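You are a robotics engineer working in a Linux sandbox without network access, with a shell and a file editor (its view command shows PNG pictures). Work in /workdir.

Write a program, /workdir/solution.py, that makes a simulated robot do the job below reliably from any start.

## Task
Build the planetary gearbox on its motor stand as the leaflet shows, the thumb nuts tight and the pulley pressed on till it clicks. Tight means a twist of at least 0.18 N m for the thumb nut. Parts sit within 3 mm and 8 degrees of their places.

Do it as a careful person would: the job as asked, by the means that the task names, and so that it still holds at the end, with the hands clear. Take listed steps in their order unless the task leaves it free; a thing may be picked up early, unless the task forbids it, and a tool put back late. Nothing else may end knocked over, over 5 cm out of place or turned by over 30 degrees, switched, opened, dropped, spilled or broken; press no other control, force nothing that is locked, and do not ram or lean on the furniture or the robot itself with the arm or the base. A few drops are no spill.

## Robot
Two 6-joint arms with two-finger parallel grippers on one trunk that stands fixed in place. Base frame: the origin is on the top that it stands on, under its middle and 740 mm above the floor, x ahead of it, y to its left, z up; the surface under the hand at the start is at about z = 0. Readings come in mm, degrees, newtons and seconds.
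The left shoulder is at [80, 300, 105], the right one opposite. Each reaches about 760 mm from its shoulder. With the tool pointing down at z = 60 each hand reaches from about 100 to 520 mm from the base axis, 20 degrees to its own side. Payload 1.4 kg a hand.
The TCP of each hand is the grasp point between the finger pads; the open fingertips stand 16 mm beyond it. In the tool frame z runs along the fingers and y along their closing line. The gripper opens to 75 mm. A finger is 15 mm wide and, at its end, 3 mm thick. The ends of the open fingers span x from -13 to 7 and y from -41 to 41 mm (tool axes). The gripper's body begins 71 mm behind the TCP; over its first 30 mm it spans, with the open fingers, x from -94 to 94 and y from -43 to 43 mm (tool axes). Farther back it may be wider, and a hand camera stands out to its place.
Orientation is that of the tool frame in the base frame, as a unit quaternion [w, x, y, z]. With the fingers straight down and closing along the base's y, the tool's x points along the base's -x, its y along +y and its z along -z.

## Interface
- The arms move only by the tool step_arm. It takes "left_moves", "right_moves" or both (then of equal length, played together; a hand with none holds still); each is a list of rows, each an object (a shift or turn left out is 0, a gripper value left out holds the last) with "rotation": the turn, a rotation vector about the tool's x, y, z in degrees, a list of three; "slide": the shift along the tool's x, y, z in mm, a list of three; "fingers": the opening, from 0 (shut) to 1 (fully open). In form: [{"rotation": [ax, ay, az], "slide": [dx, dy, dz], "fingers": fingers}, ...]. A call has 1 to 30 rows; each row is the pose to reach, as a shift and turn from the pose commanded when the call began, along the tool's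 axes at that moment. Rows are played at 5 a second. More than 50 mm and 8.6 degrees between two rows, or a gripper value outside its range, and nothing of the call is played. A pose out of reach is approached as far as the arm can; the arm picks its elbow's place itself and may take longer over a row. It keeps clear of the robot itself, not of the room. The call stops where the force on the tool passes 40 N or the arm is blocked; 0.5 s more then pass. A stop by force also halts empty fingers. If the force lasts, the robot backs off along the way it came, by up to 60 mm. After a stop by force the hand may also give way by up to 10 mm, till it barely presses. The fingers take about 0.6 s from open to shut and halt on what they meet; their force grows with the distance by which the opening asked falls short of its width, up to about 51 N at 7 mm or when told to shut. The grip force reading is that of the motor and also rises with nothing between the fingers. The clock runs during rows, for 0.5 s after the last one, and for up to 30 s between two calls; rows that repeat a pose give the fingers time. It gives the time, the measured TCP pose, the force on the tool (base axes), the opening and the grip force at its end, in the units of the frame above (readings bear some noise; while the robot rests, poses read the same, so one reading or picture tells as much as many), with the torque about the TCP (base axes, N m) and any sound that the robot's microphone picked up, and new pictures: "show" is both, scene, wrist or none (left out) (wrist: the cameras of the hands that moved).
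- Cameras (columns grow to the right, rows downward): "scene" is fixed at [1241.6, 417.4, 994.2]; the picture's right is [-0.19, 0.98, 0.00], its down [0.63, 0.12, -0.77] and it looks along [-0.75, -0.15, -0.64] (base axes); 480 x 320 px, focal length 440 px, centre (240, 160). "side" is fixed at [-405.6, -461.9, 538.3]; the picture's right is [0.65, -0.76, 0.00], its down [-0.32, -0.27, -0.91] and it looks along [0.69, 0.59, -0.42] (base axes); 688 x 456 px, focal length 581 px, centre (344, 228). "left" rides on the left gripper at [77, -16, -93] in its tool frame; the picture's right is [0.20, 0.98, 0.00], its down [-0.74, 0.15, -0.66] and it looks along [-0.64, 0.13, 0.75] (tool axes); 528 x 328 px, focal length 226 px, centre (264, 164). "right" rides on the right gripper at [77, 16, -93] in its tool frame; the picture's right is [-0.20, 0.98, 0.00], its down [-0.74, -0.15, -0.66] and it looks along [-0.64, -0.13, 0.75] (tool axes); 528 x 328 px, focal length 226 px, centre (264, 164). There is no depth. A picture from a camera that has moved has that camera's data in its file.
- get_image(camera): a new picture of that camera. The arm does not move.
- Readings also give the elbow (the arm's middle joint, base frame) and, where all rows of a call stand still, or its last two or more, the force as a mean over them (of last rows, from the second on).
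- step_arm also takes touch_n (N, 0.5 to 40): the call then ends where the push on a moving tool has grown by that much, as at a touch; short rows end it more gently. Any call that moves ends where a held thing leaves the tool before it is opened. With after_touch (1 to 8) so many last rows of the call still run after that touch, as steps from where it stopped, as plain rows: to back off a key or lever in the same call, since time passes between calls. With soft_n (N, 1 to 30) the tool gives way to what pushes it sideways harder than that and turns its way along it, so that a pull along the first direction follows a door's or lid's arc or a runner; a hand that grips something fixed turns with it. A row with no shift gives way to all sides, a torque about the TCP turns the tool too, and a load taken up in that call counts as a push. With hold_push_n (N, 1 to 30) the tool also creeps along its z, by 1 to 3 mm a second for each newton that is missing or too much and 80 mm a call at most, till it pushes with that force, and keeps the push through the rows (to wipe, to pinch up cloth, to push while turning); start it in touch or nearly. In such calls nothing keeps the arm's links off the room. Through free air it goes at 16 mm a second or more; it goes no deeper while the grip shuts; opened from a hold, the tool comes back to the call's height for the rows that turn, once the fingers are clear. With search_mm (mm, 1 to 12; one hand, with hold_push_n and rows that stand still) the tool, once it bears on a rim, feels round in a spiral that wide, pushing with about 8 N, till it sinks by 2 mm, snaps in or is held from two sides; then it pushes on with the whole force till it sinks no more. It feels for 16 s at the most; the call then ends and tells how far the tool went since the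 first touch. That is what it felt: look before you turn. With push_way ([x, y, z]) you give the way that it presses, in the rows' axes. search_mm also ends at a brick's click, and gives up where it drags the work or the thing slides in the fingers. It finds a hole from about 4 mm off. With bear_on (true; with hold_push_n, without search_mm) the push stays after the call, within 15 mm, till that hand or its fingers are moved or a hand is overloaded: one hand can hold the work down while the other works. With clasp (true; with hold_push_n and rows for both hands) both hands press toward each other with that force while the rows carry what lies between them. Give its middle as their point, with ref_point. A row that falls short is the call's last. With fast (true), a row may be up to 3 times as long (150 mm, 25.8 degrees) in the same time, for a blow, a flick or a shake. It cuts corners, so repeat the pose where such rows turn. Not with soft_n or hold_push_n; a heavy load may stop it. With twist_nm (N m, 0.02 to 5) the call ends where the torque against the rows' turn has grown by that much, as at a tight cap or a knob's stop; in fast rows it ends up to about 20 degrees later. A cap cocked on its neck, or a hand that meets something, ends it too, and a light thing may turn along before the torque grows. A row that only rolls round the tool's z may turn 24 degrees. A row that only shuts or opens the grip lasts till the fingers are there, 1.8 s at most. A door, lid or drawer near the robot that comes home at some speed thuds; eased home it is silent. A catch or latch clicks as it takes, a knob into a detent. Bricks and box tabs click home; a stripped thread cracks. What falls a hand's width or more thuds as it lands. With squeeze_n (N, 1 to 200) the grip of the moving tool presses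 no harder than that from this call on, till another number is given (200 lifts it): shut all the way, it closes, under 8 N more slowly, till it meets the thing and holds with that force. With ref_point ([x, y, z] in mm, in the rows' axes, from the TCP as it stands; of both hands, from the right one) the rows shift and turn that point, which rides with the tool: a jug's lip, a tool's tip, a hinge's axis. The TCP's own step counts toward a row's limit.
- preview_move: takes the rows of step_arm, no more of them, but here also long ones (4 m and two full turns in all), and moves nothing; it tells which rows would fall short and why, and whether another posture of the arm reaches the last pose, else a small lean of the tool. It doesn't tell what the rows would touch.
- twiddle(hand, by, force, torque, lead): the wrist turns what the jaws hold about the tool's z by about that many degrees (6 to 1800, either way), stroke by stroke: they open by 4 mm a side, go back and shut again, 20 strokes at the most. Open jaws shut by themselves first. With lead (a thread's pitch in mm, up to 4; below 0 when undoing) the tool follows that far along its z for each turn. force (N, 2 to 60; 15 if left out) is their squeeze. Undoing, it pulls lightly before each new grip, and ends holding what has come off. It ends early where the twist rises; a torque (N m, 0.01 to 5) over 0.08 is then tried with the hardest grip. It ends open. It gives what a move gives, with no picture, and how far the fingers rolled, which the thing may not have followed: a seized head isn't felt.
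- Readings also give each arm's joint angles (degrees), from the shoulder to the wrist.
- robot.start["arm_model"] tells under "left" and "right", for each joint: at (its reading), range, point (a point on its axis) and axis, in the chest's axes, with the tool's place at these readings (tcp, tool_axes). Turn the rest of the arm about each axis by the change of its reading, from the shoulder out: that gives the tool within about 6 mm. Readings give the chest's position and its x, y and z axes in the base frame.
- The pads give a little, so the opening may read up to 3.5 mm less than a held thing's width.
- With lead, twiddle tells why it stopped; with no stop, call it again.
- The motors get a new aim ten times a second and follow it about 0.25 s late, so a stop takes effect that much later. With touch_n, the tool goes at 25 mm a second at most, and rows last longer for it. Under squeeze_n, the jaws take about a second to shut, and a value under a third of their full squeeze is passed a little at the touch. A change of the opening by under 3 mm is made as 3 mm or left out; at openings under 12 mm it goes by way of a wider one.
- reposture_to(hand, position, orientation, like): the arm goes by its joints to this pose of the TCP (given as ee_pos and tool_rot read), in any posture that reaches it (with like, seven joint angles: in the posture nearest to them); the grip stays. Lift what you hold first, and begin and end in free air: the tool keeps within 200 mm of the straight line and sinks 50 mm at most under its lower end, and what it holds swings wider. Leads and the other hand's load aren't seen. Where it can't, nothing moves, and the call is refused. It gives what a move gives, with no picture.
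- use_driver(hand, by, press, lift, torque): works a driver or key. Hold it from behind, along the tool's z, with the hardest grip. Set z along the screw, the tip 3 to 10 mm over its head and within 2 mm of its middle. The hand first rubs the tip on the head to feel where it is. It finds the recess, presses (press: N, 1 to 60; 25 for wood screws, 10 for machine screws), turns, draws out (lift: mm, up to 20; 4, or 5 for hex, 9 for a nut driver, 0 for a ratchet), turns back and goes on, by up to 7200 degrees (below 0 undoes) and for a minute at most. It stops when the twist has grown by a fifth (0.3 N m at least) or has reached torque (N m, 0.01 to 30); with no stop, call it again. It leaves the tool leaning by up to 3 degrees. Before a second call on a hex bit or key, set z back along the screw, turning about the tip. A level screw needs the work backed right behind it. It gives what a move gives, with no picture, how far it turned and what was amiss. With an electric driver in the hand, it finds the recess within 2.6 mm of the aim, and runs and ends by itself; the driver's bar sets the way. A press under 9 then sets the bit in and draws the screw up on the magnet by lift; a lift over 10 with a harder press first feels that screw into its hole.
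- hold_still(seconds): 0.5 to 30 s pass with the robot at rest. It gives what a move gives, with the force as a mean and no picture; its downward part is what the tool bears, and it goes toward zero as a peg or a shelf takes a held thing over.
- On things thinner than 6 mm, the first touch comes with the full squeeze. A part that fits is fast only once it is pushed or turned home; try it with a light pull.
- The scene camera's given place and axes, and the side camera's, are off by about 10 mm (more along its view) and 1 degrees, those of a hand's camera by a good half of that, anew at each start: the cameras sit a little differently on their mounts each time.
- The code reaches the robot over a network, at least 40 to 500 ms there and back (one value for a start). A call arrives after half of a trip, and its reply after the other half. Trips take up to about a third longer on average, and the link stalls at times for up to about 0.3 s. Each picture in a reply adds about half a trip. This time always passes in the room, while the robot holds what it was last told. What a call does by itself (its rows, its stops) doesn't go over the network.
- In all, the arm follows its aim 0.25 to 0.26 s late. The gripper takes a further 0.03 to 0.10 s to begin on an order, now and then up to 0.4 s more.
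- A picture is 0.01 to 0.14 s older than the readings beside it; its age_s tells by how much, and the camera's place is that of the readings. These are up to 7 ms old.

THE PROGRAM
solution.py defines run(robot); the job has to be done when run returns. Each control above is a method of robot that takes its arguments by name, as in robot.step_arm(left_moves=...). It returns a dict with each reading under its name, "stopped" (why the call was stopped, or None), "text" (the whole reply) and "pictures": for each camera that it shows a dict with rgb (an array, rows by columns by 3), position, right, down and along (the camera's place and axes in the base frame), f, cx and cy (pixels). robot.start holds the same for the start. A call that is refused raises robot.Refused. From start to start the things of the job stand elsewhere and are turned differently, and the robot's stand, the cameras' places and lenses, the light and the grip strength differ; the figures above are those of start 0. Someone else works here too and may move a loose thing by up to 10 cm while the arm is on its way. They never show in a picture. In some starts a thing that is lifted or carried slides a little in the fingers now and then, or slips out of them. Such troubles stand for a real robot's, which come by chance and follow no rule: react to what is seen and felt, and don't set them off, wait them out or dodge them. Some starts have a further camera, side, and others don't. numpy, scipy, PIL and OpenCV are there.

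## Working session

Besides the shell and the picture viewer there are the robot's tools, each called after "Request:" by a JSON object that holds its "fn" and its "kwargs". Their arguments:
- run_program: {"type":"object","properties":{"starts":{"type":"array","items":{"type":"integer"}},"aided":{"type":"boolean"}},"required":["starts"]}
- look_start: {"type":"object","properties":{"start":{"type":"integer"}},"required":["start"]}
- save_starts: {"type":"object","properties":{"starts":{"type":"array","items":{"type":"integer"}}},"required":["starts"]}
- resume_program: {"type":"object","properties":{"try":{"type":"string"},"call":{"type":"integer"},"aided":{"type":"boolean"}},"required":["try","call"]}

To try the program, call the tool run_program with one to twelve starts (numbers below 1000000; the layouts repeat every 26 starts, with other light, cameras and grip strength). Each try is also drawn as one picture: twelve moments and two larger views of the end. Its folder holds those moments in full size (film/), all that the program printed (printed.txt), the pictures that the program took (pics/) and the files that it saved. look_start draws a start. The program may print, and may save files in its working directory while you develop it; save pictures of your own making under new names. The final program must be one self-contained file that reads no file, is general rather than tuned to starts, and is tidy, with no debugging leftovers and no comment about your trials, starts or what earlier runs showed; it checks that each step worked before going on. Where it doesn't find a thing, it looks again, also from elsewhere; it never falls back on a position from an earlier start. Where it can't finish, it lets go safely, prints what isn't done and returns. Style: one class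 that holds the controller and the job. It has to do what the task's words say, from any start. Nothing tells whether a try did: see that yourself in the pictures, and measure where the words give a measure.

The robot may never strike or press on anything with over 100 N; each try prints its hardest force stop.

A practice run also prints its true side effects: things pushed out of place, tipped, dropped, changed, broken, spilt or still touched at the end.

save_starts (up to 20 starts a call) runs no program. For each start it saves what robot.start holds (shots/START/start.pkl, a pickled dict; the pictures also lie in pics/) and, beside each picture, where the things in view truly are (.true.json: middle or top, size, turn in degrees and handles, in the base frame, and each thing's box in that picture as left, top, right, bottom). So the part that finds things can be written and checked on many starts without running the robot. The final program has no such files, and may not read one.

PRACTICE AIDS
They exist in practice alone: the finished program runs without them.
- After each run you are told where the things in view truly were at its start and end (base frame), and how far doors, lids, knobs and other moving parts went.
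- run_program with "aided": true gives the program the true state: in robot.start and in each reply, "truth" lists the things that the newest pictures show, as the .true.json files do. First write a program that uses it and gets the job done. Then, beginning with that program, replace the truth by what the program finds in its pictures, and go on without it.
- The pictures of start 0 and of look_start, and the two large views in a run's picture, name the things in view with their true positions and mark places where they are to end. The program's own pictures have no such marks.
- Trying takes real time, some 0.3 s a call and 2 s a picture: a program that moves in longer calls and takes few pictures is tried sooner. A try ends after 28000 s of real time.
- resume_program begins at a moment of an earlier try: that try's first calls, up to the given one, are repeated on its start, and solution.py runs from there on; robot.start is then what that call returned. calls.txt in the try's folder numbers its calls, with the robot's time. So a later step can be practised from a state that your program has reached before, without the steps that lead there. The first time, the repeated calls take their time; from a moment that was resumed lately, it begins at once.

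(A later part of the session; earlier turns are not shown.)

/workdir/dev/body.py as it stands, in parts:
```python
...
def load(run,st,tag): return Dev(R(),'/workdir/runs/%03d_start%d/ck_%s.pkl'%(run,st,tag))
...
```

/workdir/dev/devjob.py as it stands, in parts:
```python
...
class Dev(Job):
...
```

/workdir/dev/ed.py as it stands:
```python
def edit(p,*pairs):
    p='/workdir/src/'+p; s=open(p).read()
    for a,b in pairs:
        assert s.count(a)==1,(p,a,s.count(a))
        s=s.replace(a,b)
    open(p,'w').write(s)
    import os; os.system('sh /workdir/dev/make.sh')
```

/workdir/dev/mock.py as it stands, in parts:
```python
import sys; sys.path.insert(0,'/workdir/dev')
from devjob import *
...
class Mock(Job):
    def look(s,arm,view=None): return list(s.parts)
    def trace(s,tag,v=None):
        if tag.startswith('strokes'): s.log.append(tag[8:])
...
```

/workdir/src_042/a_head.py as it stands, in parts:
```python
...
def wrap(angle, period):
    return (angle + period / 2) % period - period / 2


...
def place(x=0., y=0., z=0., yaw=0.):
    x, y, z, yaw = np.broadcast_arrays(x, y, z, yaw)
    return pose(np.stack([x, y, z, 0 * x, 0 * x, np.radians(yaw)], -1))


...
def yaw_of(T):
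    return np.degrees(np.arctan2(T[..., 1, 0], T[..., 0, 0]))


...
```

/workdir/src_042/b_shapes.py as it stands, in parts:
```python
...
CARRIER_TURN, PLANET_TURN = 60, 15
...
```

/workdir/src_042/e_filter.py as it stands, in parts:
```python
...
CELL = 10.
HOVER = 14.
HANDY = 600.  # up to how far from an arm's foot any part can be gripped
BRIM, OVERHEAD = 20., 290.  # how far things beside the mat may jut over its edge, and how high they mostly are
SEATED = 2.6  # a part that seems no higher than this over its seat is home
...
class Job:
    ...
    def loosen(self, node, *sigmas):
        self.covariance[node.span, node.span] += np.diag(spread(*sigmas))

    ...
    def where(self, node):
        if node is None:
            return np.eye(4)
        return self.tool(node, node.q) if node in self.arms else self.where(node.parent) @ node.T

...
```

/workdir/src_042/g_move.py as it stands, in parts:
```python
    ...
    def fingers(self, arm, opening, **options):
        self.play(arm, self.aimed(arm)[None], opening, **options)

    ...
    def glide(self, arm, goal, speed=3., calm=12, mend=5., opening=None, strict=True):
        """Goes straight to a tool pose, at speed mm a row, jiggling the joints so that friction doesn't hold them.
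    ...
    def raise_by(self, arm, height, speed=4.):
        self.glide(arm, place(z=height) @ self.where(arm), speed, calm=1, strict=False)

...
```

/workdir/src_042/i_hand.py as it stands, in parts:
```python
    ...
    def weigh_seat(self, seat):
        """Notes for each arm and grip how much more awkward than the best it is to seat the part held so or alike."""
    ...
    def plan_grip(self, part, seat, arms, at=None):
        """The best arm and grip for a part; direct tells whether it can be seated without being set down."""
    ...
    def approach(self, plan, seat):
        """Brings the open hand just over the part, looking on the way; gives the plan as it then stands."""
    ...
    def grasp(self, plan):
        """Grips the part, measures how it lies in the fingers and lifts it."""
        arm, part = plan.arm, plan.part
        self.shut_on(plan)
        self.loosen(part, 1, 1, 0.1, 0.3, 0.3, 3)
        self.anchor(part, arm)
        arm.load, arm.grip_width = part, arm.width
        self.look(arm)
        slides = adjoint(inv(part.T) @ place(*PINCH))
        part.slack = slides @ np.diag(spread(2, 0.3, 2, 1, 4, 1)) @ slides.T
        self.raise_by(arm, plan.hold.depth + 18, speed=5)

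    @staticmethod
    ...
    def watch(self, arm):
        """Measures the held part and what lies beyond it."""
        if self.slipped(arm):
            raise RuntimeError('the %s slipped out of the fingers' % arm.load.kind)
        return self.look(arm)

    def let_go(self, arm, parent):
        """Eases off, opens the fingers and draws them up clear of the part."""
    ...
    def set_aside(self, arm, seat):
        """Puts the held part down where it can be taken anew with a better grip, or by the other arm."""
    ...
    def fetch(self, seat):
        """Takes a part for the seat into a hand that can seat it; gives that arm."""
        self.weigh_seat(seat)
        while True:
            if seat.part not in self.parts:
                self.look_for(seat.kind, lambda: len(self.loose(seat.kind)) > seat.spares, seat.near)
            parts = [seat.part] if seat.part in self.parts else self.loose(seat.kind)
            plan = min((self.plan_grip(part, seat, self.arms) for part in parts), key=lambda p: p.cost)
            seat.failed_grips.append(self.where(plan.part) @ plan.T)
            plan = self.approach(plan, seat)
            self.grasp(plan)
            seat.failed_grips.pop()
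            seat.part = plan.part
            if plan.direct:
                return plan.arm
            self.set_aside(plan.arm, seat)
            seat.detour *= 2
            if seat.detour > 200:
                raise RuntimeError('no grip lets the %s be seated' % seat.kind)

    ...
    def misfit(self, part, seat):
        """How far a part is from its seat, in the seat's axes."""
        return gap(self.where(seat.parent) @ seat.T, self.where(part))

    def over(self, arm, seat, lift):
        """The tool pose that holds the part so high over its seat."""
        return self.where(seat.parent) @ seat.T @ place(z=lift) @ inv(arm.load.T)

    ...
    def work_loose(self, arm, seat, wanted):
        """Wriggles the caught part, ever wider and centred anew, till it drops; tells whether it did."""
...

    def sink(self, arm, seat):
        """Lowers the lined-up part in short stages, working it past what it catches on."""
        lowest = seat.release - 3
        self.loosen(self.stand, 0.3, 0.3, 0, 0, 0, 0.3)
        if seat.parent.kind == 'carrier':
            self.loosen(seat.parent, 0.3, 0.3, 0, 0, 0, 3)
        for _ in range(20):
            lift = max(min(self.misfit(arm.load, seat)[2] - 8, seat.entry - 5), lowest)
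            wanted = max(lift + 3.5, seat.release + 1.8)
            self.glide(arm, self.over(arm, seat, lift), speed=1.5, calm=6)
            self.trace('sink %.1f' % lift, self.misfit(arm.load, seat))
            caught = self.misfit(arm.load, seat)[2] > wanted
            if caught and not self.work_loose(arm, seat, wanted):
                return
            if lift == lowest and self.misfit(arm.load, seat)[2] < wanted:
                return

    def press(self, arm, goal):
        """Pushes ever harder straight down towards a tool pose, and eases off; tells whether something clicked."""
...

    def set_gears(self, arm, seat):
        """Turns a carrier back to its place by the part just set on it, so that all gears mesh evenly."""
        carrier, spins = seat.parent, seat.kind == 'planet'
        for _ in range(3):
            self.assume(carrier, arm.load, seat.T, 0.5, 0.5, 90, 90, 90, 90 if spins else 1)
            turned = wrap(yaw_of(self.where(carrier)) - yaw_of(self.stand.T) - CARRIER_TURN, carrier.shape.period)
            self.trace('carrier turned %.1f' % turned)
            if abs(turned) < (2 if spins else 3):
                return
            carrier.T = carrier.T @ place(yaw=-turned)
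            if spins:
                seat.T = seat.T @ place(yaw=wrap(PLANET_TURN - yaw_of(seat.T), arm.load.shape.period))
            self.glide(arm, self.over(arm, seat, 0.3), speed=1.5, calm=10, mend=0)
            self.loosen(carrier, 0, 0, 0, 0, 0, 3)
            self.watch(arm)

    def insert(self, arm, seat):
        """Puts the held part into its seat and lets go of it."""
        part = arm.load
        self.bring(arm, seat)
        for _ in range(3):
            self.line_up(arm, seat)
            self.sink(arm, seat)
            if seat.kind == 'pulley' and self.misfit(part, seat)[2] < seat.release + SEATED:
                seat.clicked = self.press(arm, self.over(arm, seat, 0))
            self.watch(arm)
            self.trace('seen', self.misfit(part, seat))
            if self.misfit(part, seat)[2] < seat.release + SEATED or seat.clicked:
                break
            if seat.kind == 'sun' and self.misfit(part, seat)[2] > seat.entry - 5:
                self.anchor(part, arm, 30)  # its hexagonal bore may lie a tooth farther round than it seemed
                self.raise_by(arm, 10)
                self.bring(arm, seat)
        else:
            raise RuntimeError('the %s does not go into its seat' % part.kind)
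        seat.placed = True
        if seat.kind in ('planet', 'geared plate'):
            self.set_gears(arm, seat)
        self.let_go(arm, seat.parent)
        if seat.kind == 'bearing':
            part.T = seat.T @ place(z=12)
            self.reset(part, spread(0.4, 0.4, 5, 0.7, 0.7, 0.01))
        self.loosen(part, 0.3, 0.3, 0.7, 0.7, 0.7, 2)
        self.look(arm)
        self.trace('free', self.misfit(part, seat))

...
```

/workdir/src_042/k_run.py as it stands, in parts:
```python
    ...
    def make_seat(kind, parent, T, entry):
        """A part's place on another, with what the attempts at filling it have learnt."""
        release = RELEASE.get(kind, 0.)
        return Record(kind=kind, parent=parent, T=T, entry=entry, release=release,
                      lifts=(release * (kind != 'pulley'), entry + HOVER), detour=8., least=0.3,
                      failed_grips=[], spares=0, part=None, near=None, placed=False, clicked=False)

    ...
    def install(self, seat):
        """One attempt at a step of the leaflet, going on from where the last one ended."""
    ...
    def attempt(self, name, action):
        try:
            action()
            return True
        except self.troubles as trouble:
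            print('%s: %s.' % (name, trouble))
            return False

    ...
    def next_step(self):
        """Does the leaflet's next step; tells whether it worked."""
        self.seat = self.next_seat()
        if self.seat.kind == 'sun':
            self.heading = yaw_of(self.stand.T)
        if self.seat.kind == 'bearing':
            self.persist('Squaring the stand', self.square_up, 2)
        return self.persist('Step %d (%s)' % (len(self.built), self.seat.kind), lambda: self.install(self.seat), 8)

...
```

```bash
cd /workdir; grep -n -B3 -A1 "^Step" runs/042_start60/printed.txt | cut -c1-330 | head -70; grep -n "stopped" runs/042_start74/printed.txt | cut -c1-300
```

```text
55-   #137 t=315 step_arm {'right hand out of reach, approached as far as the arm can': "row 1 (row 1: the arm would meet the robot's body; short by 3.0 mm and 0.0 degrees)"}
56-  TRUE stand [235.93 -15.42] 161.0 carr(0.5 0.1 56.0 y60 t0) sun(0.7 0.9 61.0 y1 t0) plan(15.3 26.0 61.0 y15 t0) plan(15.2 -25.9 61.0 y13 t0)
57-== fail1 call 137 t=315 real 266 cpu 52
58:Step 5 (planet): the right arm was held up: out of reach.
59-   #139 t=317 step_arm {'right hand out of reach, approached as far as the arm can': "row 2 (row 2: the arm would meet the robot's body; short by 4.0 mm and 4.0 degrees)"}
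60:Step 5 (planet): the right arm was held up: out of reach.
61-    #146 settle [-1.23 -0.57 -0.54  0.21 -0.23  0.2 ] 
--
130-   #280 t=636 step_arm {'right hand out of reach, approached as far as the arm can': "row 27 (row 27: the arm would meet the robot's body; short by 5.0 mm and 0.0 degrees)"}
131-  TRUE stand [235.93 -15.42] 161.0 carr(0.4 0.0 56.0 y-59 t0) sun(-0.3 0.5 61.0 y4 t0) plan(14.4 25.7 61.0 y11 t0) ring(0.8 0.1 56.0 y-0 t0) gear(-0.0 0.3 75.0 y-59 t0) carr(0.0 0.7 79.0 y-60 t0) plan(15.2 -25.9 61.0 y11 t0) plan(-29.7 -0.1 61.0 y12 t0)
132-== fail2 call 280 t=636 real 563 cpu 91
133:Step 9 (planet): the right arm was held up: out of reach.
134-   #282 t=638 step_arm {'right hand out of reach, approached as far as the arm can': "row 2 (row 2: the arm would meet the robot's body; short by 4.0 mm and 3.0 degrees)"}
135:Step 9 (planet): the right arm was held up: out of reach.
136-   #283 t=641 step_arm {'right hand out of reach, approached as far as the arm can': "row 2 (row 2: the arm would meet the robot's body; short by 10.0 mm and 8.0 degrees)"}
137-  TRUE stand [235.93 -15.42] 161.0 carr(0.4 0.0 56.0 y-59 t0) sun(-0.3 0.5 61.0 y4 t0) plan(14.4 25.7 61.0 y11 t0) ring(0.8 0.1 56.0 y-0 t0) gear(-0.0 0.3 75.0 y-59 t0) carr(0.0 0.7 79.0 y-60 t0) plan(15.2 -25.9 61.0 y11 t0) plan(-29.7 -0.1 61.0 y12 t0)
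138-== fail3 call 283 t=641 real 565 cpu 93
139:Step 9 (planet): the right arm was held up: out of reach.
140-   #285 t=643 step_arm {'right hand out of reach, approached as far as the arm can': "row 2 (row 2: the arm would meet the robot's body; short by 4.0 mm and 3.0 degrees)"}
141:Step 9 (planet): the right arm was held up: out of reach.
142-    #292 settle [ 0.36  0.53 -1.8  -0.03 -0.25  0.02] 
--
176-== 10 call 364 t=836 real 825 cpu 123
177-  TRUE stand [235.93 -15.42] 161.0 carr(-0.5 -0.2 56.0 y60 t0) sun(-0.3 0.5 61.0 y4 t0) plan(14.4 25.7 61.0 y12 t0) plan(14.2 -26.2 84.0 y14 t0) ring(-0.0 -0.3 56.0 y-1 t0) gear(-1.0 -0.2 75.0 y-60 t0) carr(-0.9 0.4 79.0 y-60 t0) plan(15.2 -25.9 61.0 y12 t0) plan(-30.6 -0.4 84.0 y14 t0) plan(-30.6 -0.4 61.0 y12 t0)
178-== fail4 call 367 t=844 real 829 cpu 124
179:Step 11 (planet): the planet was out of reach.
180-  TRUE stand [235.93 -15.42] 161.0 carr(-0.5 -0.2 56.0 y60 t0) sun(-0.3 0.5 61.0 y4 t0) plan(14.4 25.7 61.0 y12 t0) plan(14.2 -26.2 84.0 y14 t0) ring(-0.0 -0.3 56.0 y-1 t0) gear(-1.0 -0.2 75.0 y-60 t0) carr(-0.9 0.4 79.0 y-60 t0) plan(15.2 -25.9 61.0 y12 t0) plan(-30.6 -0.4 84.0 y14 t0) plan(-30.6 -0.4 61.0 y12 t0)
181-== fail5 call 372 t=852 real 832 cpu 126
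182:Step 11 (planet): the planet was out of reach.
183-   #379 t=865 step_arm {'right hand out of reach, approached as far as the arm can': "row 7 (row 7: the arm would meet the robot's body; short by 4.0 mm and 3.0 degrees)"}
184-  TRUE stand [235.93 -15.42] 161.0 carr(-0.5 -0.2 56.0 y60 t0) sun(-0.3 0.5 61.0 y4 t0) plan(14.4 25.7 61.0 y12 t0) plan(14.2 -26.2 84.0 y14 t0) ring(-0.0 -0.3 56.0 y-1 t0) gear(-1.0 -0.2 75.0 y-60 t0) carr(-0.9 0.4 79.0 y-60 t0) plan(15.2 -25.9 61.0 y12 t0) plan(-30.6 -0.4 84.0 y14 t0) plan(-30.6 -0.4 61.0 y12 t0)
185-== fail6 call 379 t=865 real 839 cpu 127
186:Step 11 (planet): the right arm was held up: out of reach.
187-   #381 t=867 step_arm {'stopped': "stopped in row 4 (right hand): the arm was blocked (arm near the robot's body); the commanded pose is now the measured one", 'stopped in row 4 (right hand)': "the arm was blocked (arm near the robot's body); the commanded pose is now the measured one"}
188:Step 11 (planet): the right arm was held up: stopped in row 4 (right hand): the arm was blocked (arm near the robot's body); the commanded pose is now the measured one.
189-  TRUE stand [235.93 -15.42] 161.0 carr(-0.5 -0.2 56.0 y60 t0) sun(-0.3 0.5 61.0 y4 t0) plan(14.4 25.7 61.0 y12 t0) plan(14.2 -26.2 84.0 y14 t0) ring(-0.0 -0.3 56.0 y-1 t0) gear(-1.0 -0.2 75.0 y-60 t0) carr(-0.9 0.4 79.0 y-60 t0) plan(15.2 -25.9 61.0 y12 t0) plan(-30.6 -0.4 84.0 y14 t0) plan(-30.6 -0.4 61.0 y12 t0)
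190-== fail7 call 383 t=871 real 842 cpu 128
191:Step 11 (planet): the planet was out of reach.
192-  grasp planet right at [ -27. -297.] cost 39.8 tilt 36 direct False q [152.   5. 136.  74.  80.   8.]
336:   #729 t=1479 step_arm {'stopped': 'stopped in row 2 (left hand): the force on the tool passed its limit at 41 N (the readings are from after the stop); the commanded pose is now the measured one', 'stopped in row 2 (left hand)': 'the force on the tool passed its limit at 41 N (the readings are
```

```bash
cd /workdir; n=$(grep -n "== 17 call" runs/042_start73/printed.txt | cut -d: -f1); tail -n +$n runs/042_start73/printed.txt | grep -v "look .* BAD" | cut -c1-220 | head -70; grep -h "END" runs/042_*/printed.txt; grep -h "== 19" runs/042_*/printed.txt
```

```text
== 17 call 695 t=1503 real 5408 cpu 149
  grasp bearing right at [ 586. -219.] cost 7.4 tilt 20 direct True q [10. 55. 44. 57. 92. -2.]
    width 30.6 inhand [-2.32 -0.6  -2.4  -0.03  0.39  0.04]
  TRUE stand [371.46  70.6 ] 98.0 carr(-0.1 0.5 56.0 y59 t0) sun(0.5 0.4 61.0 y-3 t0) plan(-29.8 0.6 61.0 y-14 t0) plan(14.0 -25.7 84.0 y-15 t0) plan(14.1 25.7 84.0 y15 t0) ring(-0.5 0.4 80.0 y0 t0) gear(-0.2 -0.6 75.0 y
== fail2 call 705 t=1524 real 5423 cpu 149
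Step 18 (bearing): the bearing cannot be seated as it is held.
  TRUE stand [371.46  70.6 ] 98.0 carr(-0.1 0.5 56.0 y59 t0) sun(0.5 0.4 61.0 y-3 t0) plan(-29.8 0.6 61.0 y-14 t0) plan(14.0 -25.7 84.0 y-15 t0) plan(14.1 25.7 84.0 y15 t0) ring(-0.5 0.4 80.0 y0 t0) gear(-0.2 -0.6 75.0 y
== fail3 call 707 t=1527 real 5426 cpu 149
Step 18 (bearing): the bearing cannot be seated as it is held.
  grasp bearing left at [145.  12.] cost 1.1 tilt 10 direct True q [ 73.  10. 114.  45.  91.  -3.]
    width 30.6 inhand [ 0.63  0.65 -0.52  0.3   0.1  -0.3 ]
    #732 line up [-0.46  1.12 24.66  0.52  0.02 -0.38] true [-1.29  1.16 24.   -1.62]
    #734 line up [ 0.75  0.41 27.74 -0.12 -0.2   0.02] true [ 0.56 -0.11 28.   -1.22]
    #736 line up [-1.    0.08 27.38 -0.04 -0.02 -0.18] true [-1.42  0.17 28.   -1.41]
    #738 line up [-0.47  0.03 26.46  0.12 -0.22 -0.12] true [-0.43  0.03 26.   -1.34]
    #739 sink 18.5 [ 0.24 -0.98 19.41 -0.15  0.32  0.09] 
    #740 sink 15.0 [-0.15 -0.62 15.71 -0.3   0.26  0.1 ] 
    #741 seen [-0.42 -0.41 15.81 -0.28  0.26  0.09] true [-0.57 -0.96 16.   -1.16]
    #745 free [ 0.04  0.28  5.12 -1.72  1.47  0.42] true [-0.43  0.03  4.   -0.83]
    #752 press [-1.2, 0.3, 16.0] [375.1  67.1 136.4]  
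    #753 press [-2.0, 1.1, 23.2] [374.6  67.6 132.6]  
    #754 press [-0.4, 0.2, 30.0] [374.   67.  127.4]  
    #755 press [1.3, -0.6, 32.1] [374.5  67.5 127. ]  
    #756 press [-1.8, -0.2, 35.0] [374.4  67.6 126.7]  
    #759 pushed [-0.09  0.04 -0.02 -0.26  0.09  0.  ] true [-0.43  0.03  0.   -1.2 ]
  TRUE stand [371.46  70.6 ] 98.0 carr(-0.1 0.5 56.0 y59 t0) sun(0.5 0.4 61.0 y-3 t0) plan(-29.8 0.6 61.0 y-14 t0) plan(14.0 -25.7 84.0 y-15 t0) plan(14.1 25.7 84.0 y-14 t0) ring(-0.5 0.4 80.0 y0 t0) gear(-0.1 0.4 75.0 y
== 18 call 759 t=1630 real 5726 cpu 157
  grasp pulley right at [ 405. -206.] cost 5.3 tilt 20 direct True q [ 16.  12. 110.  34.  87. -15.]
    width 38.7 inhand [ 0.56  0.13  0.71  0.07 -0.09  0.08]
    #774 line up [ 0.27  0.24 13.81  0.89 -2.37  0.16] 
  TRUE stand [371.46  70.6 ] 98.0 carr(-0.1 0.5 56.0 y59 t0) sun(0.5 0.4 61.0 y-3 t0) plan(-29.8 0.6 61.0 y-14 t0) plan(14.9 -25.9 84.0 y-15 t0) plan(14.3 26.7 84.0 y-14 t0) ring(-0.5 0.4 80.0 y0 t0) gear(-0.1 0.4 75.0 y
== fail4 call 774 t=1664 real 5766 cpu 158
Step 19 (pulley): a short straight move is out of reach.
  TRUE stand [371.46  70.6 ] 98.0 carr(-0.1 0.5 56.0 y59 t0) sun(0.5 0.4 61.0 y-3 t0) plan(-29.8 0.6 61.0 y-14 t0) plan(14.9 -25.9 84.0 y-15 t0) plan(14.3 26.7 84.0 y-14 t0) ring(-0.5 0.4 80.0 y0 t0) gear(-0.1 0.4 75.0 y
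== fail5 call 776 t=1668 real 5771 cpu 159
Step 19 (pulley): the pulley cannot be seated as it is held.
  grasp pulley left at [129. -11.] cost 1.4 tilt 10 direct True q [ 77.  13. 108.  47.  92.   1.]
    width 38.7 inhand [-0.65 -1.53  1.17 -0.39  0.09  0.79]
    #801 line up [ 1.31  0.75 16.98  0.2  -0.06  0.03] 
    #803 line up [ 0.45  0.55 18.57  0.07  0.02  0.2 ] 
    #804 sink 10.0 [ 0.26 -0.04  7.91  0.07  0.12  0.19] 
    #805 sink 6.0 [-0.31 -0.12  6.5  -0.06 -0.01 -0.06] 
   #807 t=1737 step_arm {'heard': 'snap'}
    #807 press [2.5, -1.2, 20.2] [369.4  70.  135.9]  
    #809 seen [ 1.07  2.53  1.43  0.91 -1.36 -0.07] 
    #813 free [ 0.45  1.76  1.24  0.57 -0.42 -0.13] 
  TRUE stand [371.46  70.6 ] 98.0 carr(-0.1 0.5 56.0 y59 t0) sun(0.5 0.4 61.0 y-3 t0) plan(-29.8 0.6 61.0 y-14 t0) plan(14.9 -25.9 84.0 y-15 t0) plan(15.2 26.6 84.0 y-14 t0) ring(-0.5 0.4 80.0 y0 t0) gear(-0.1 0.4 75.0 y
== 19 call 813 t=1744 real 6012 cpu 163
The gearbox is built.
  TRUE stand [371.46  70.6 ] 98.0 carr(-0.1 0.5 56.0 y59 t0) sun(0.5 0.4 61.0 y-3 t0) plan(-29.8 0.6 61.0 y-14 t0) plan(14.9 -25.9 84.0 y-15 t0) plan(15.2 26.6 84.0 y-14 t0) ring(-0.5 0.4 80.0 y0 t0) gear(-0.1 0.4 75.0 y
END built 19 real 6243
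END built 19 real 6047
END built 19 real 5871
END built 19 real 7181
END built 19 real 6563
END built 19 real 6243
END built 19 real 5651
END built 19 real 7316
END built 19 real 8146
END built 19 real 7260
END built 19 real 6314
END built 19 real 5578
END built 19 real 6133
== 19 call 752 t=1805 real 5827 cpu 158
== 19 call 831 t=1810 real 5560 cpu 235
== 19 call 893 t=1782 real 6978 cpu 151
== 19 call 774 t=1656 real 6351 cpu 154
== 19 call 813 t=1744 real 6012 cpu 163
== 19 call 762 t=1538 real 5451 cpu 152
== 19 call 877 t=1918 real 7050 cpu 203
== 19 call 845 t=1725 real 7927 cpu 161
== 19 call 773 t=1707 real 7049 cpu 165
== 19 call 793 t=1690 real 6090 cpu 178
== 19 call 899 t=1800 real 5333 cpu 173
== 19 call 763 t=1608 real 5920 cpu 152
```

```bash
cd /workdir; sed -n 326,342p runs/042_start74/printed.txt | cut -c1-200; cat > dev/regrip.py <<'E'
from body import *
import glob
for d in sorted(glob.glob('/workdir/runs/04[02]_start*')):
    run,st=int(d.split('/')[-1][:3]),int(d.split('start')[-1])
    for tag in '05',:
        j=load(run,st,tag); out=[]
        for p in j.built[-3:]:
            seat=j.make_seat('planet',p.parent,p.T,5.)
            try:
                j.weigh_seat(seat); pl=j.plan_grip(p,seat,j.arms); out.append('%s %.1f'%(pl.arm.side[0],pl.cost))
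            except RuntimeError as e: out.append('-')
        print(run,st,tag,out,flush=True)
E
cd dev; OMP_NUM_THREADS=1 timeout 500 python3 regrip.py
```

```text
    width 30.8 inhand [ 0.43 -0.72  0.09 -0.25  0.11  0.55]
    #713 line up [-1.06 -0.65 26.45  0.04  0.13  0.16] true [-1.37 -0.89 26.    0.1 ]
    #715 line up [ 0.06  0.3  26.81  0.15  0.05  0.04] true [ 0.56  0.24 27.   -0.03]
    #716 sink 18.8 [ 0.88 -0.2  20.09 -0.31 -0.48  0.28] 
    #717 sink 15.0 [ 1.11 -0.6  17.19 -0.38 -0.42  0.04] 
   look 251 BAD ['planet 0.26 c1.00 s0 e0.4 x1.4']
    #718 seen [ 1.1  -0.6  17.37 -0.37 -0.37  0.05] true [ 1.4 -0.3 17.  -0.1]
    #722 free [ 0.46  0.05 18.38 -0.25  0.12  0.  ] true [ 1.4  -0.3  17.   -0.14]
   look 254 BAD ['planet 0.29 c1.00 s2 e0.3 x1.4']
    #728 press [0.3, 0.1, 22.0] [322.7 219.6 139.2]  
   #729 t=1479 step_arm {'stopped': 'stopped in row 2 (left hand): the force on the tool passed its limit at 41 N (the readings are from after the stop); the commanded pose is now the measured one', '
    #729 press [-0.2, -0.5, 2.5] [323.1 220.2 134.2]  
    #732 pushed [-0.05 -0.05  0.24 -0.05 -0.08  0.  ] true [ 0.56  0.24  0.   -0.16]
  TRUE stand [320.45 217.49] -87.0 carr(-0.0 0.1 56.0 y-59 t0) sun(-0.5 0.6 61.0 y4 t0) plan(14.9 26.8 84.0 y-15 t0) plan(14.9 25.8 61.0 y12 t0) plan(15.2 -25.3 84.0 y13 t0) ring(0.0 0.2 80.0 y0 t0) g
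== 18 call 732 t=1483 real 5190 cpu 149
    #739 settle [ 1.26 -0.67 -0.68  0.1   0.42 -0.04] 
  grasp pulley left at [179. -87.] cost 1.4 tilt 10 direct True q [72. 31. 84. 58. 91. 11.]
40 37 05 ['l 4.4', 'r 4.8', 'l 2.9']
40 49 05 ['l 3.5', 'l 5.9', 'l 7.3']
40 52 05 ['l 3.4', 'l 2.8', 'l 3.8']
40 53 05 ['l 5.0', 'l 5.5', 'l 3.6']
40 54 05 ['l 4.9', 'l 3.4', 'l 4.2']
40 58 05 ['l 3.4', 'l 5.6', 'l 5.6']
40 59 05 ['l 4.5', 'l 4.9', 'l 4.4']
40 62 05 ['l 4.9', 'l 4.4', 'l 3.6']
40 64 05 ['l 2.8', 'l 2.5', 'l 3.6']
40 65 05 ['l 4.5', 'l 3.0', 'l 3.4']
40 67 05 ['l 7.6', 'l 7.2', 'l 6.7']
40 69 05 ['l 2.5', 'l 3.7', 'l 3.6']
42 37 05 ['l 4.2', 'r 5.0', 'l 2.9']
42 60 05 ['l 4.3', 'l 4.0', 'r 4.8']
42 71 05 ['l 5.1', 'l 6.1', 'l 3.3']
42 72 05 ['l 5.0', 'l 3.4', 'l 4.2']
42 73 05 ['l 5.1', 'l 5.1', 'l 3.6']
42 74 05 ['l 5.5', 'l 2.6', 'l 3.9']
42 75 05 ['r 6.3', 'l 5.4', 'l 3.2']
42 77 05 ['l 5.1', 'l 4.8', 'l 4.7']
42 81 05 ['r 3.2', 'r 4.1', 'r 4.7']
42 84 05 ['l 4.4', 'l 4.5', 'l 4.1']
42 85 05 ['l 4.2', 'l 4.7', 'l 5.1']
42 95 05 ['l 2.7', 'l 4.3', 'l 3.3']
```

```bash
cd /workdir; python3 - <<'E'
import sys; sys.path.insert(0,'/workdir/dev')
from ed import edit
edit('i_hand.py',
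('''        """Grips the part, measures how it lies in the fingers and lifts it."""''','''        """Grips the part and measures how it lies in the fingers."""'''),
('''@ slides.T
        self.raise_by(arm, plan.hold.depth + 18, speed=5)
''','''@ slides.T
'''),
('''            self.grasp(plan)
            seat.failed_grips.pop()
''','''            self.grasp(plan)
            self.raise_by(plan.arm, plan.hold.depth + 18, speed=5)
            seat.failed_grips.pop()
'''),
('''    def sink(self, arm, seat):
        """Lowers the lined-up part in short stages, working it past what it catches on."""
        lowest = seat.release - 3
''','''    def sink(self, arm, seat, height):
        """Lowers the lined-up part to a height in short stages, working it past what it catches on; tells if it did."""
        lowest = height - 3
'''),
('''            wanted = max(lift + 3.5, seat.release + 1.8)
''','''            wanted = max(lift + 3.5, height + 1.8)
'''),
('''            if caught and not self.work_loose(arm, seat, wanted):
                return
            if lift == lowest and self.misfit(arm.load, seat)[2] < wanted:
                return
''','''            if caught and not self.work_loose(arm, seat, wanted):
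                break
            if lift == lowest and self.misfit(arm.load, seat)[2] < wanted:
                return True
        return False
'''),
('''    def set_gears(self, arm, seat):
''','''    def carrier_turn(self, carrier):
        """By how many degrees a carrier stands turned out of its place."""
        return wrap(yaw_of(self.where(carrier)) - yaw_of(self.stand.T) - CARRIER_TURN, carrier.shape.period)

    def set_gears(self, arm, seat):
'''),
('''            turned = wrap(yaw_of(self.where(carrier)) - yaw_of(self.stand.T) - CARRIER_TURN, carrier.shape.period)
            self.trace('carrier turned''','''            turned = self.carrier_turn(carrier)
            self.trace('carrier turned'''),
('''    def insert(self, arm, seat):
''','''    def reset_gears(self):
        """Takes hold of one of the last three planets again and turns its carrier back by it."""
        options = []
        for planet in self.built[-3:]:
            seat = self.make_seat('planet', planet.parent, planet.T, 5.)
            self.weigh_seat(seat)
            options.append((self.plan_grip(planet, seat, self.arms), seat))
        plan, seat = min(options, key=lambda option: option[0].cost)
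        plan = self.approach(plan, seat)
        seat.T = plan.part.T
        self.grasp(plan)
        try:
            self.set_gears(plan.arm, seat)
        finally:
            self.let_go(plan.arm, seat.parent)
        self.look(plan.arm)

    def check_gears(self, arm, seat):
        """Looks at the planets through the ring over them; if a jolt has turned them, they are set anew first."""
        carrier = self.built[-1].parent
        for node in carrier, *self.built[-3:]:
            self.loosen(node, 0.2, 0.2, 0, 0, 0, 3)
        self.watch(arm)
        self.trace('jolted %.1f' % self.carrier_turn(carrier))
        if abs(self.carrier_turn(carrier)) > 3.2 and seat.resets < 2:
            seat.resets += 1
            self.glide(arm, self.over(arm, seat, seat.entry + HOVER), calm=3, strict=False)
            self.set_aside(arm, seat)
            self.attempt('Setting the planets anew', self.reset_gears)
            raise RuntimeError('the planets had been jolted out of their places')

    def insert(self, arm, seat):
'''),
('''            self.sink(arm, seat)
''','''            if seat.kind == 'ring' and self.sink(arm, seat, OVER_PLANETS):
                self.check_gears(arm, seat)
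            self.sink(arm, seat, seat.release)
'''))
edit('k_run.py',("failed_grips=[], spares=0,","failed_grips=[], spares=0, resets=0,"),
("lambda: self.install(self.seat), 8)","lambda: self.install(self.seat), 10)"))
edit('e_filter.py',("HOVER = 14.\n","HOVER = 14.\nOVER_PLANETS = 25.  # how far above its seat a ring is still clear of the planets\n")) if 'HOVER = 14.' in open('src/e_filter.py').read() else edit('c_hand.py',("HOVER = 14.\n","HOVER = 14.\nOVER_PLANETS = 25.  # how far above its seat a ring is still clear of the planets\n"))
E
cat > dev/tail_ring.py <<'E'
def run(robot):
    st=int(os.getcwd().split('start')[-1])
    j=Dev(robot,'/workdir/runs/042_start%d/ck_05.pkl'%st)
    try: j.next_step(); j.next_step()
    except Exception: traceback.print_exc(file=sys.stdout,limit=-3)
E
python3 dev/pack.py dev/tail_ring.py; grep -n "OVER_PLANETS" src/*.py; grep -n "self.sink\|self.grasp" src/*.py dev/mock.py
```

```text
src/e_filter.py:7:OVER_PLANETS = 25.  # how far above its seat a ring is still clear of the planets
src/i_hand.py:363:            if seat.kind == 'ring' and self.sink(arm, seat, OVER_PLANETS):
src/i_hand.py:201:            self.grasp(plan)
src/i_hand.py:336:        self.grasp(plan)
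src/i_hand.py:363:            if seat.kind == 'ring' and self.sink(arm, seat, OVER_PLANETS):
src/i_hand.py:365:            self.sink(arm, seat, seat.release)
```

Request:
{"fn": "resume_program", "kwargs": {"try": "042_start81", "call": 163, "aided": true}}

```text
start 81: the program ran to its end; ended at 620 s after 100 calls; force stops 0; side effects: none; picture: runs/044_start81/film.png
truly, at the start (base frame, mm): gearbox motor stand middle [202.0, -173.0, 61.0], turned -38.0 degrees; planet carrier middle [543.0, -396.0, 12.0], turned -35.0 degrees; sun gear middle [343.0, 16.0, 7.0], turned 12.0 degrees; planet gear middle [222.0, -73.0, 7.0], turned 23.0 degrees; planet gear middle [406.0, -134.0, 7.0], turned -60.0 degrees; planet gear middle [-30.0, 224.0, 7.0], turned 73.0 degrees; ring gear middle [322.0, -388.0, 12.0], turned 130.0 degrees; geared carrier plate middle [641.0, -348.0, 12.0], turned -4.0 degrees; planet carrier middle [595.0, -489.0, 12.0], turned -162.0 degrees; planet gear middle [-88.0, -72.0, 7.0], turned 138.0 degrees; planet gear middle [-9.0, 116.0, 7.0], turned -2.0 degrees; planet gear middle [262.0, -11.0, 7.0], turned 95.0 degrees; ring gear middle [478.0, -213.0, 12.0], turned 142.0 degrees; output plate middle [429.0, -485.0, 18.0], turned 167.0 degrees; gearbox cover middle [99.0, -119.0, 7.0], turned -138.0 degrees; ball bearing middle [226.0, 204.0, 5.0], turned 165.0 degrees
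truly, at the end (base frame, mm): gearbox motor stand middle [203.0, -172.0, 61.0], turned -38.0 degrees; planet carrier middle [213.0, -171.0, 68.0], turned 80.0 degrees; sun gear middle [211.0, -179.0, 68.0], turned -45.0 degrees; planet gear middle [217.0, -149.0, 68.0], turned 85.0 degrees; planet gear middle [184.0, -189.0, 68.0], turned -125.0 degrees; planet gear middle [-30.0, 224.0, 7.0], turned 73.0 degrees; ring gear middle [211.0, -185.0, 68.0], turned 82.0 degrees; geared carrier plate middle [213.0, -171.0, 87.0], turned 80.0 degrees; planet carrier middle [595.0, -489.0, 12.0], turned -162.0 degrees; planet gear middle [-88.0, -72.0, 7.0], turned 138.0 degrees; planet gear middle [-9.0, 116.0, 7.0], turned -2.0 degrees; planet gear middle [235.0, -198.0, 68.0], turned -124.0 degrees; ring gear middle [478.0, -213.0, 12.0], turned 142.0 degrees; output plate middle [429.0, -485.0, 18.0], turned 167.0 degrees; gearbox cover middle [99.0, -119.0, 7.0], turned -138.0 degrees; ball bearing middle [226.0, 204.0, 5.0], turned 165.0 degrees
lan(15.5 -26.8 61.0 y14 t0) plan(16.8 25.7 61.0 y13 t0) plan(-29.3 -0.1 61.0 y-15 t0)
== fail2 call 207 t=490 real 136 cpu 22
Step 6 (ring): the planets had been jolted out of their places.
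  grasp ring right at [ 320. -349.] cost 2.1 tilt 10 direct True q [ -6.  10. 111.  55.  98.  51.]
    width 9.0 inhand [ 0.24 -0.24  0.94  0.    0.14  0.32]
    #224 line up [ 0.64 -0.38 67.77  0.02 -0.24  0.25] true [-0.   -0.26 67.    1.  ]
    #226 line up [-0.36  0.03 68.99  0.06  0.25  0.16] true [-0.99 -0.42 69.    1.  ]
    #227 sink 61.0 [ 0.62 -0.13 60.62 -0.19 -0.07 -0.1 ] 
    #228 sink 52.6 [ 0.28  0.18 52.37  0.08 -0.11 -0.09] 
    #229 sink 44.4 [-0.14  0.15 44.19  0.    0.1  -0.06] 
    #230 sink 36.2 [-0.22  0.05 36.35  0.03 -0.01 -0.2 ] 
    #231 sink 28.4 [ 0.5  -0.02 27.59 -0.17 -0.1  -0.08] 
    #232 sink 22.0 [ 0.32  0.86 21.64 -0.1   0.05 -0.18] 
    #233 jolted -1.8  
    #234 sink 13.5 [-0.39 -0.16 13.55 -0.21  0.18 -0.1 ] 
    #235 sink 5.6 [-0.43  0.13  5.3  -0.09  0.2   0.  ] 
    #236 sink -2.7 [-1.16  0.19 -0.23  0.08  0.4  -0.22] 
    #237 sink -3.0 [-0.48  0.92 -0.5   0.09  0.39 -0.11] 
    #238 seen [-0.04  0.38 -0.12  0.03  0.2  -0.04] true [0.01 0.64 0.   0.  ]
    #242 free [-0.18  0.19 -0.12 -0.01  0.03  0.33] true [0.01 0.64 0.   0.  ]
  TRUE stand [ 211.27 -178.46] 142.0 carr(-0.9 0.5 56.0 y58 t0) sun(-0.1 0.6 61.0 y-7 t0) plan(13.8 -25.3 61.0 y-10 t0) plan(15.2 26.5 61.0 y-12 t0) ring(-0.6 -0.3 56.0 y0 t0) plan(-30.6 2.2 61.0 y-10 t0)
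== 06 call 242 t=572 real 258 cpu 31
  grasp geared plate right at [ 634. -352.] cost 11.0 tilt 30 direct True q [-4. 59. 37. 56. 98. 16.]
    width 32.5 inhand [ 0.28 -0.28 -1.77  0.01  0.21  0.19]
   look 89 BAD ['planet 0.27 c1.00 s0 e0.6 x1.6']
    #256 line up [ 0.19  0.01  8.28 -0.15  0.11 -0.06] true [-0.17  0.98  9.2  -0.  ]
    #257 sink -0.5 [ 0.98 -0.18  0.91 -0.16 -0.21 -0.03] 
    #258 sink -3.0 [ 0.92 -1.1  -0.03 -0.53 -0.28 -0.22] 
   look 90 BAD ['planet 0.28 c1.00 s2 e0.3 x1.7']
    #259 seen [ 1.01 -0.4  -0.02 -0.56 -0.31  0.04] true [ 0.98  0.17  0.2  -0.  ]
    #259 carrier turned -1.8  
   look 91 BAD ['planet 0.28 c1.00 s1 e0.3 x1.5']
    #263 free [ 0.73 -0.11 -0.11 -0.15 -0.32 -0.05] true [-0.   0.   0.2 -0. ]
  TRUE stand [ 211.27 -178.46] 142.0 carr(-0.3 -0.3 56.0 y58 t0) sun(-0.1 0.6 61.0 y-7 t0) plan(13.6 -26.7 61.0 y-12 t0) plan(15.0 25.1 61.0 y-12 t0) ring(-0.6 -0.3 56.0 y0 t0) gear(-0.3 -0.3 75.0 y58 t0) plan(-30.7 0.8 61.0 y-11 t0)
== 07 call 263 t=619 real 312 cpu 35
```

```bash
cd /workdir; d=$(ls -d runs/*_start81 | tail -1); cut -c1-260 $d/printed.txt
```

```text
  grasp ring right at [ 317. -384.] cost 2.5 tilt 10 direct True q [-17.  13. 106.  61.  80. -80.]
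    width 9.0 inhand [ 0.2  -0.56  0.16 -0.05 -0.03 -0.19]
    #177 line up [ 0.46 -0.1  68.59  0.14 -0.14 -0.07] true [ 0.15 -0.35 68.    0.  ]
    #178 sink 60.6 [ 0.11  0.44 60.62  0.09  0.06  0.18] 
    #179 sink 52.6 [ 0.09  0.17 51.91  0.02 -0.18  0.02] 
    #180 sink 43.9 [-0.19 -0.44 43.07  0.11 -0.05  0.14] 
    #181 sink 35.1 [ 0.39 -0.59 34.25 -0.09 -0.23  0.11] 
    #182 sink 26.3 [ 0.74  0.38 25.25 -0.21 -0.25 -0.01] 
    #183 sink 22.0 [ 0.32 -0.18 20.23  0.01 -0.19 -0.02] 
    #184 jolted -3.5  
  grasp planet right at [-15. -26.] cost 4.0 tilt 0 direct True q [ 21.  -8. 118.  71.  90.  45.]
    width 32.5 inhand [-0.65 -0.6  -0.14 -0.3  -0.    0.51]
    #201 carrier turned -3.7  
    #203 carrier turned -0.8  
  TRUE stand [ 211.16 -179.61] 141.0 carr(0.4 0.1 56.0 y60 t0) sun(0.5 -0.4 61.0 y0 t0) plan(15.5 -26.8 61.0 y14 t0) plan(16.8 25.7 61.0 y13 t0) plan(-29.3 -0.1 61.0 y-15 t0)
== fail2 call 207 t=490 real 136 cpu 22
Step 6 (ring): the planets had been jolted out of their places.
  grasp ring right at [ 320. -349.] cost 2.1 tilt 10 direct True q [ -6.  10. 111.  55.  98.  51.]
    width 9.0 inhand [ 0.24 -0.24  0.94  0.    0.14  0.32]
    #224 line up [ 0.64 -0.38 67.77  0.02 -0.24  0.25] true [-0.   -0.26 67.    1.  ]
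    #226 line up [-0.36  0.03 68.99  0.06  0.25  0.16] true [-0.99 -0.42 69.    1.  ]
    #227 sink 61.0 [ 0.62 -0.13 60.62 -0.19 -0.07 -0.1 ] 
    #228 sink 52.6 [ 0.28  0.18 52.37  0.08 -0.11 -0.09] 
    #229 sink 44.4 [-0.14  0.15 44.19  0.    0.1  -0.06] 
    #230 sink 36.2 [-0.22  0.05 36.35  0.03 -0.01 -0.2 ] 
    #231 sink 28.4 [ 0.5  -0.02 27.59 -0.17 -0.1  -0.08] 
    #232 sink 22.0 [ 0.32  0.86 21.64 -0.1   0.05 -0.18] 
    #233 jolted -1.8  
    #234 sink 13.5 [-0.39 -0.16 13.55 -0.21  0.18 -0.1 ] 
    #235 sink 5.6 [-0.43  0.13  5.3  -0.09  0.2   0.  ] 
    #236 sink -2.7 [-1.16  0.19 -0.23  0.08  0.4  -0.22] 
    #237 sink -3.0 [-0.48  0.92 -0.5   0.09  0.39 -0.11] 
    #238 seen [-0.04  0.38 -0.12  0.03  0.2  -0.04] true [0.01 0.64 0.   0.  ]
    #242 free [-0.18  0.19 -0.12 -0.01  0.03  0.33] true [0.01 0.64 0.   0.  ]
  TRUE stand [ 211.27 -178.46] 142.0 carr(-0.9 0.5 56.0 y58 t0) sun(-0.1 0.6 61.0 y-7 t0) plan(13.8 -25.3 61.0 y-10 t0) plan(15.2 26.5 61.0 y-12 t0) ring(-0.6 -0.3 56.0 y0 t0) plan(-30.6 2.2 61.0 y-10 t0)
== 06 call 242 t=572 real 258 cpu 31
  grasp geared plate right at [ 634. -352.] cost 11.0 tilt 30 direct True q [-4. 59. 37. 56. 98. 16.]
    width 32.5 inhand [ 0.28 -0.28 -1.77  0.01  0.21  0.19]
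   look 89 BAD ['planet 0.27 c1.00 s0 e0.6 x1.6']
    #256 line up [ 0.19  0.01  8.28 -0.15  0.11 -0.06] true [-0.17  0.98  9.2  -0.  ]
    #257 sink -0.5 [ 0.98 -0.18  0.91 -0.16 -0.21 -0.03] 
    #258 sink -3.0 [ 0.92 -1.1  -0.03 -0.53 -0.28 -0.22] 
   look 90 BAD ['planet 0.28 c1.00 s2 e0.3 x1.7']
    #259 seen [ 1.01 -0.4  -0.02 -0.56 -0.31  0.04] true [ 0.98  0.17  0.2  -0.  ]
    #259 carrier turned -1.8  
   look 91 BAD ['planet 0.28 c1.00 s1 e0.3 x1.5']
    #263 free [ 0.73 -0.11 -0.11 -0.15 -0.32 -0.05] true [-0.   0.   0.2 -0. ]
  TRUE stand [ 211.27 -178.46] 142.0 carr(-0.3 -0.3 56.0 y58 t0) sun(-0.1 0.6 61.0 y-7 t0) plan(13.6 -26.7 61.0 y-12 t0) plan(15.0 25.1 61.0 y-12 t0) ring(-0.6 -0.3 56.0 y0 t0) gear(-0.3 -0.3 75.0 y58 t0) plan(-30.7 0.8 61.0 y-11 t0)
== 07 call 263 t=619 real 312 cpu 35
```

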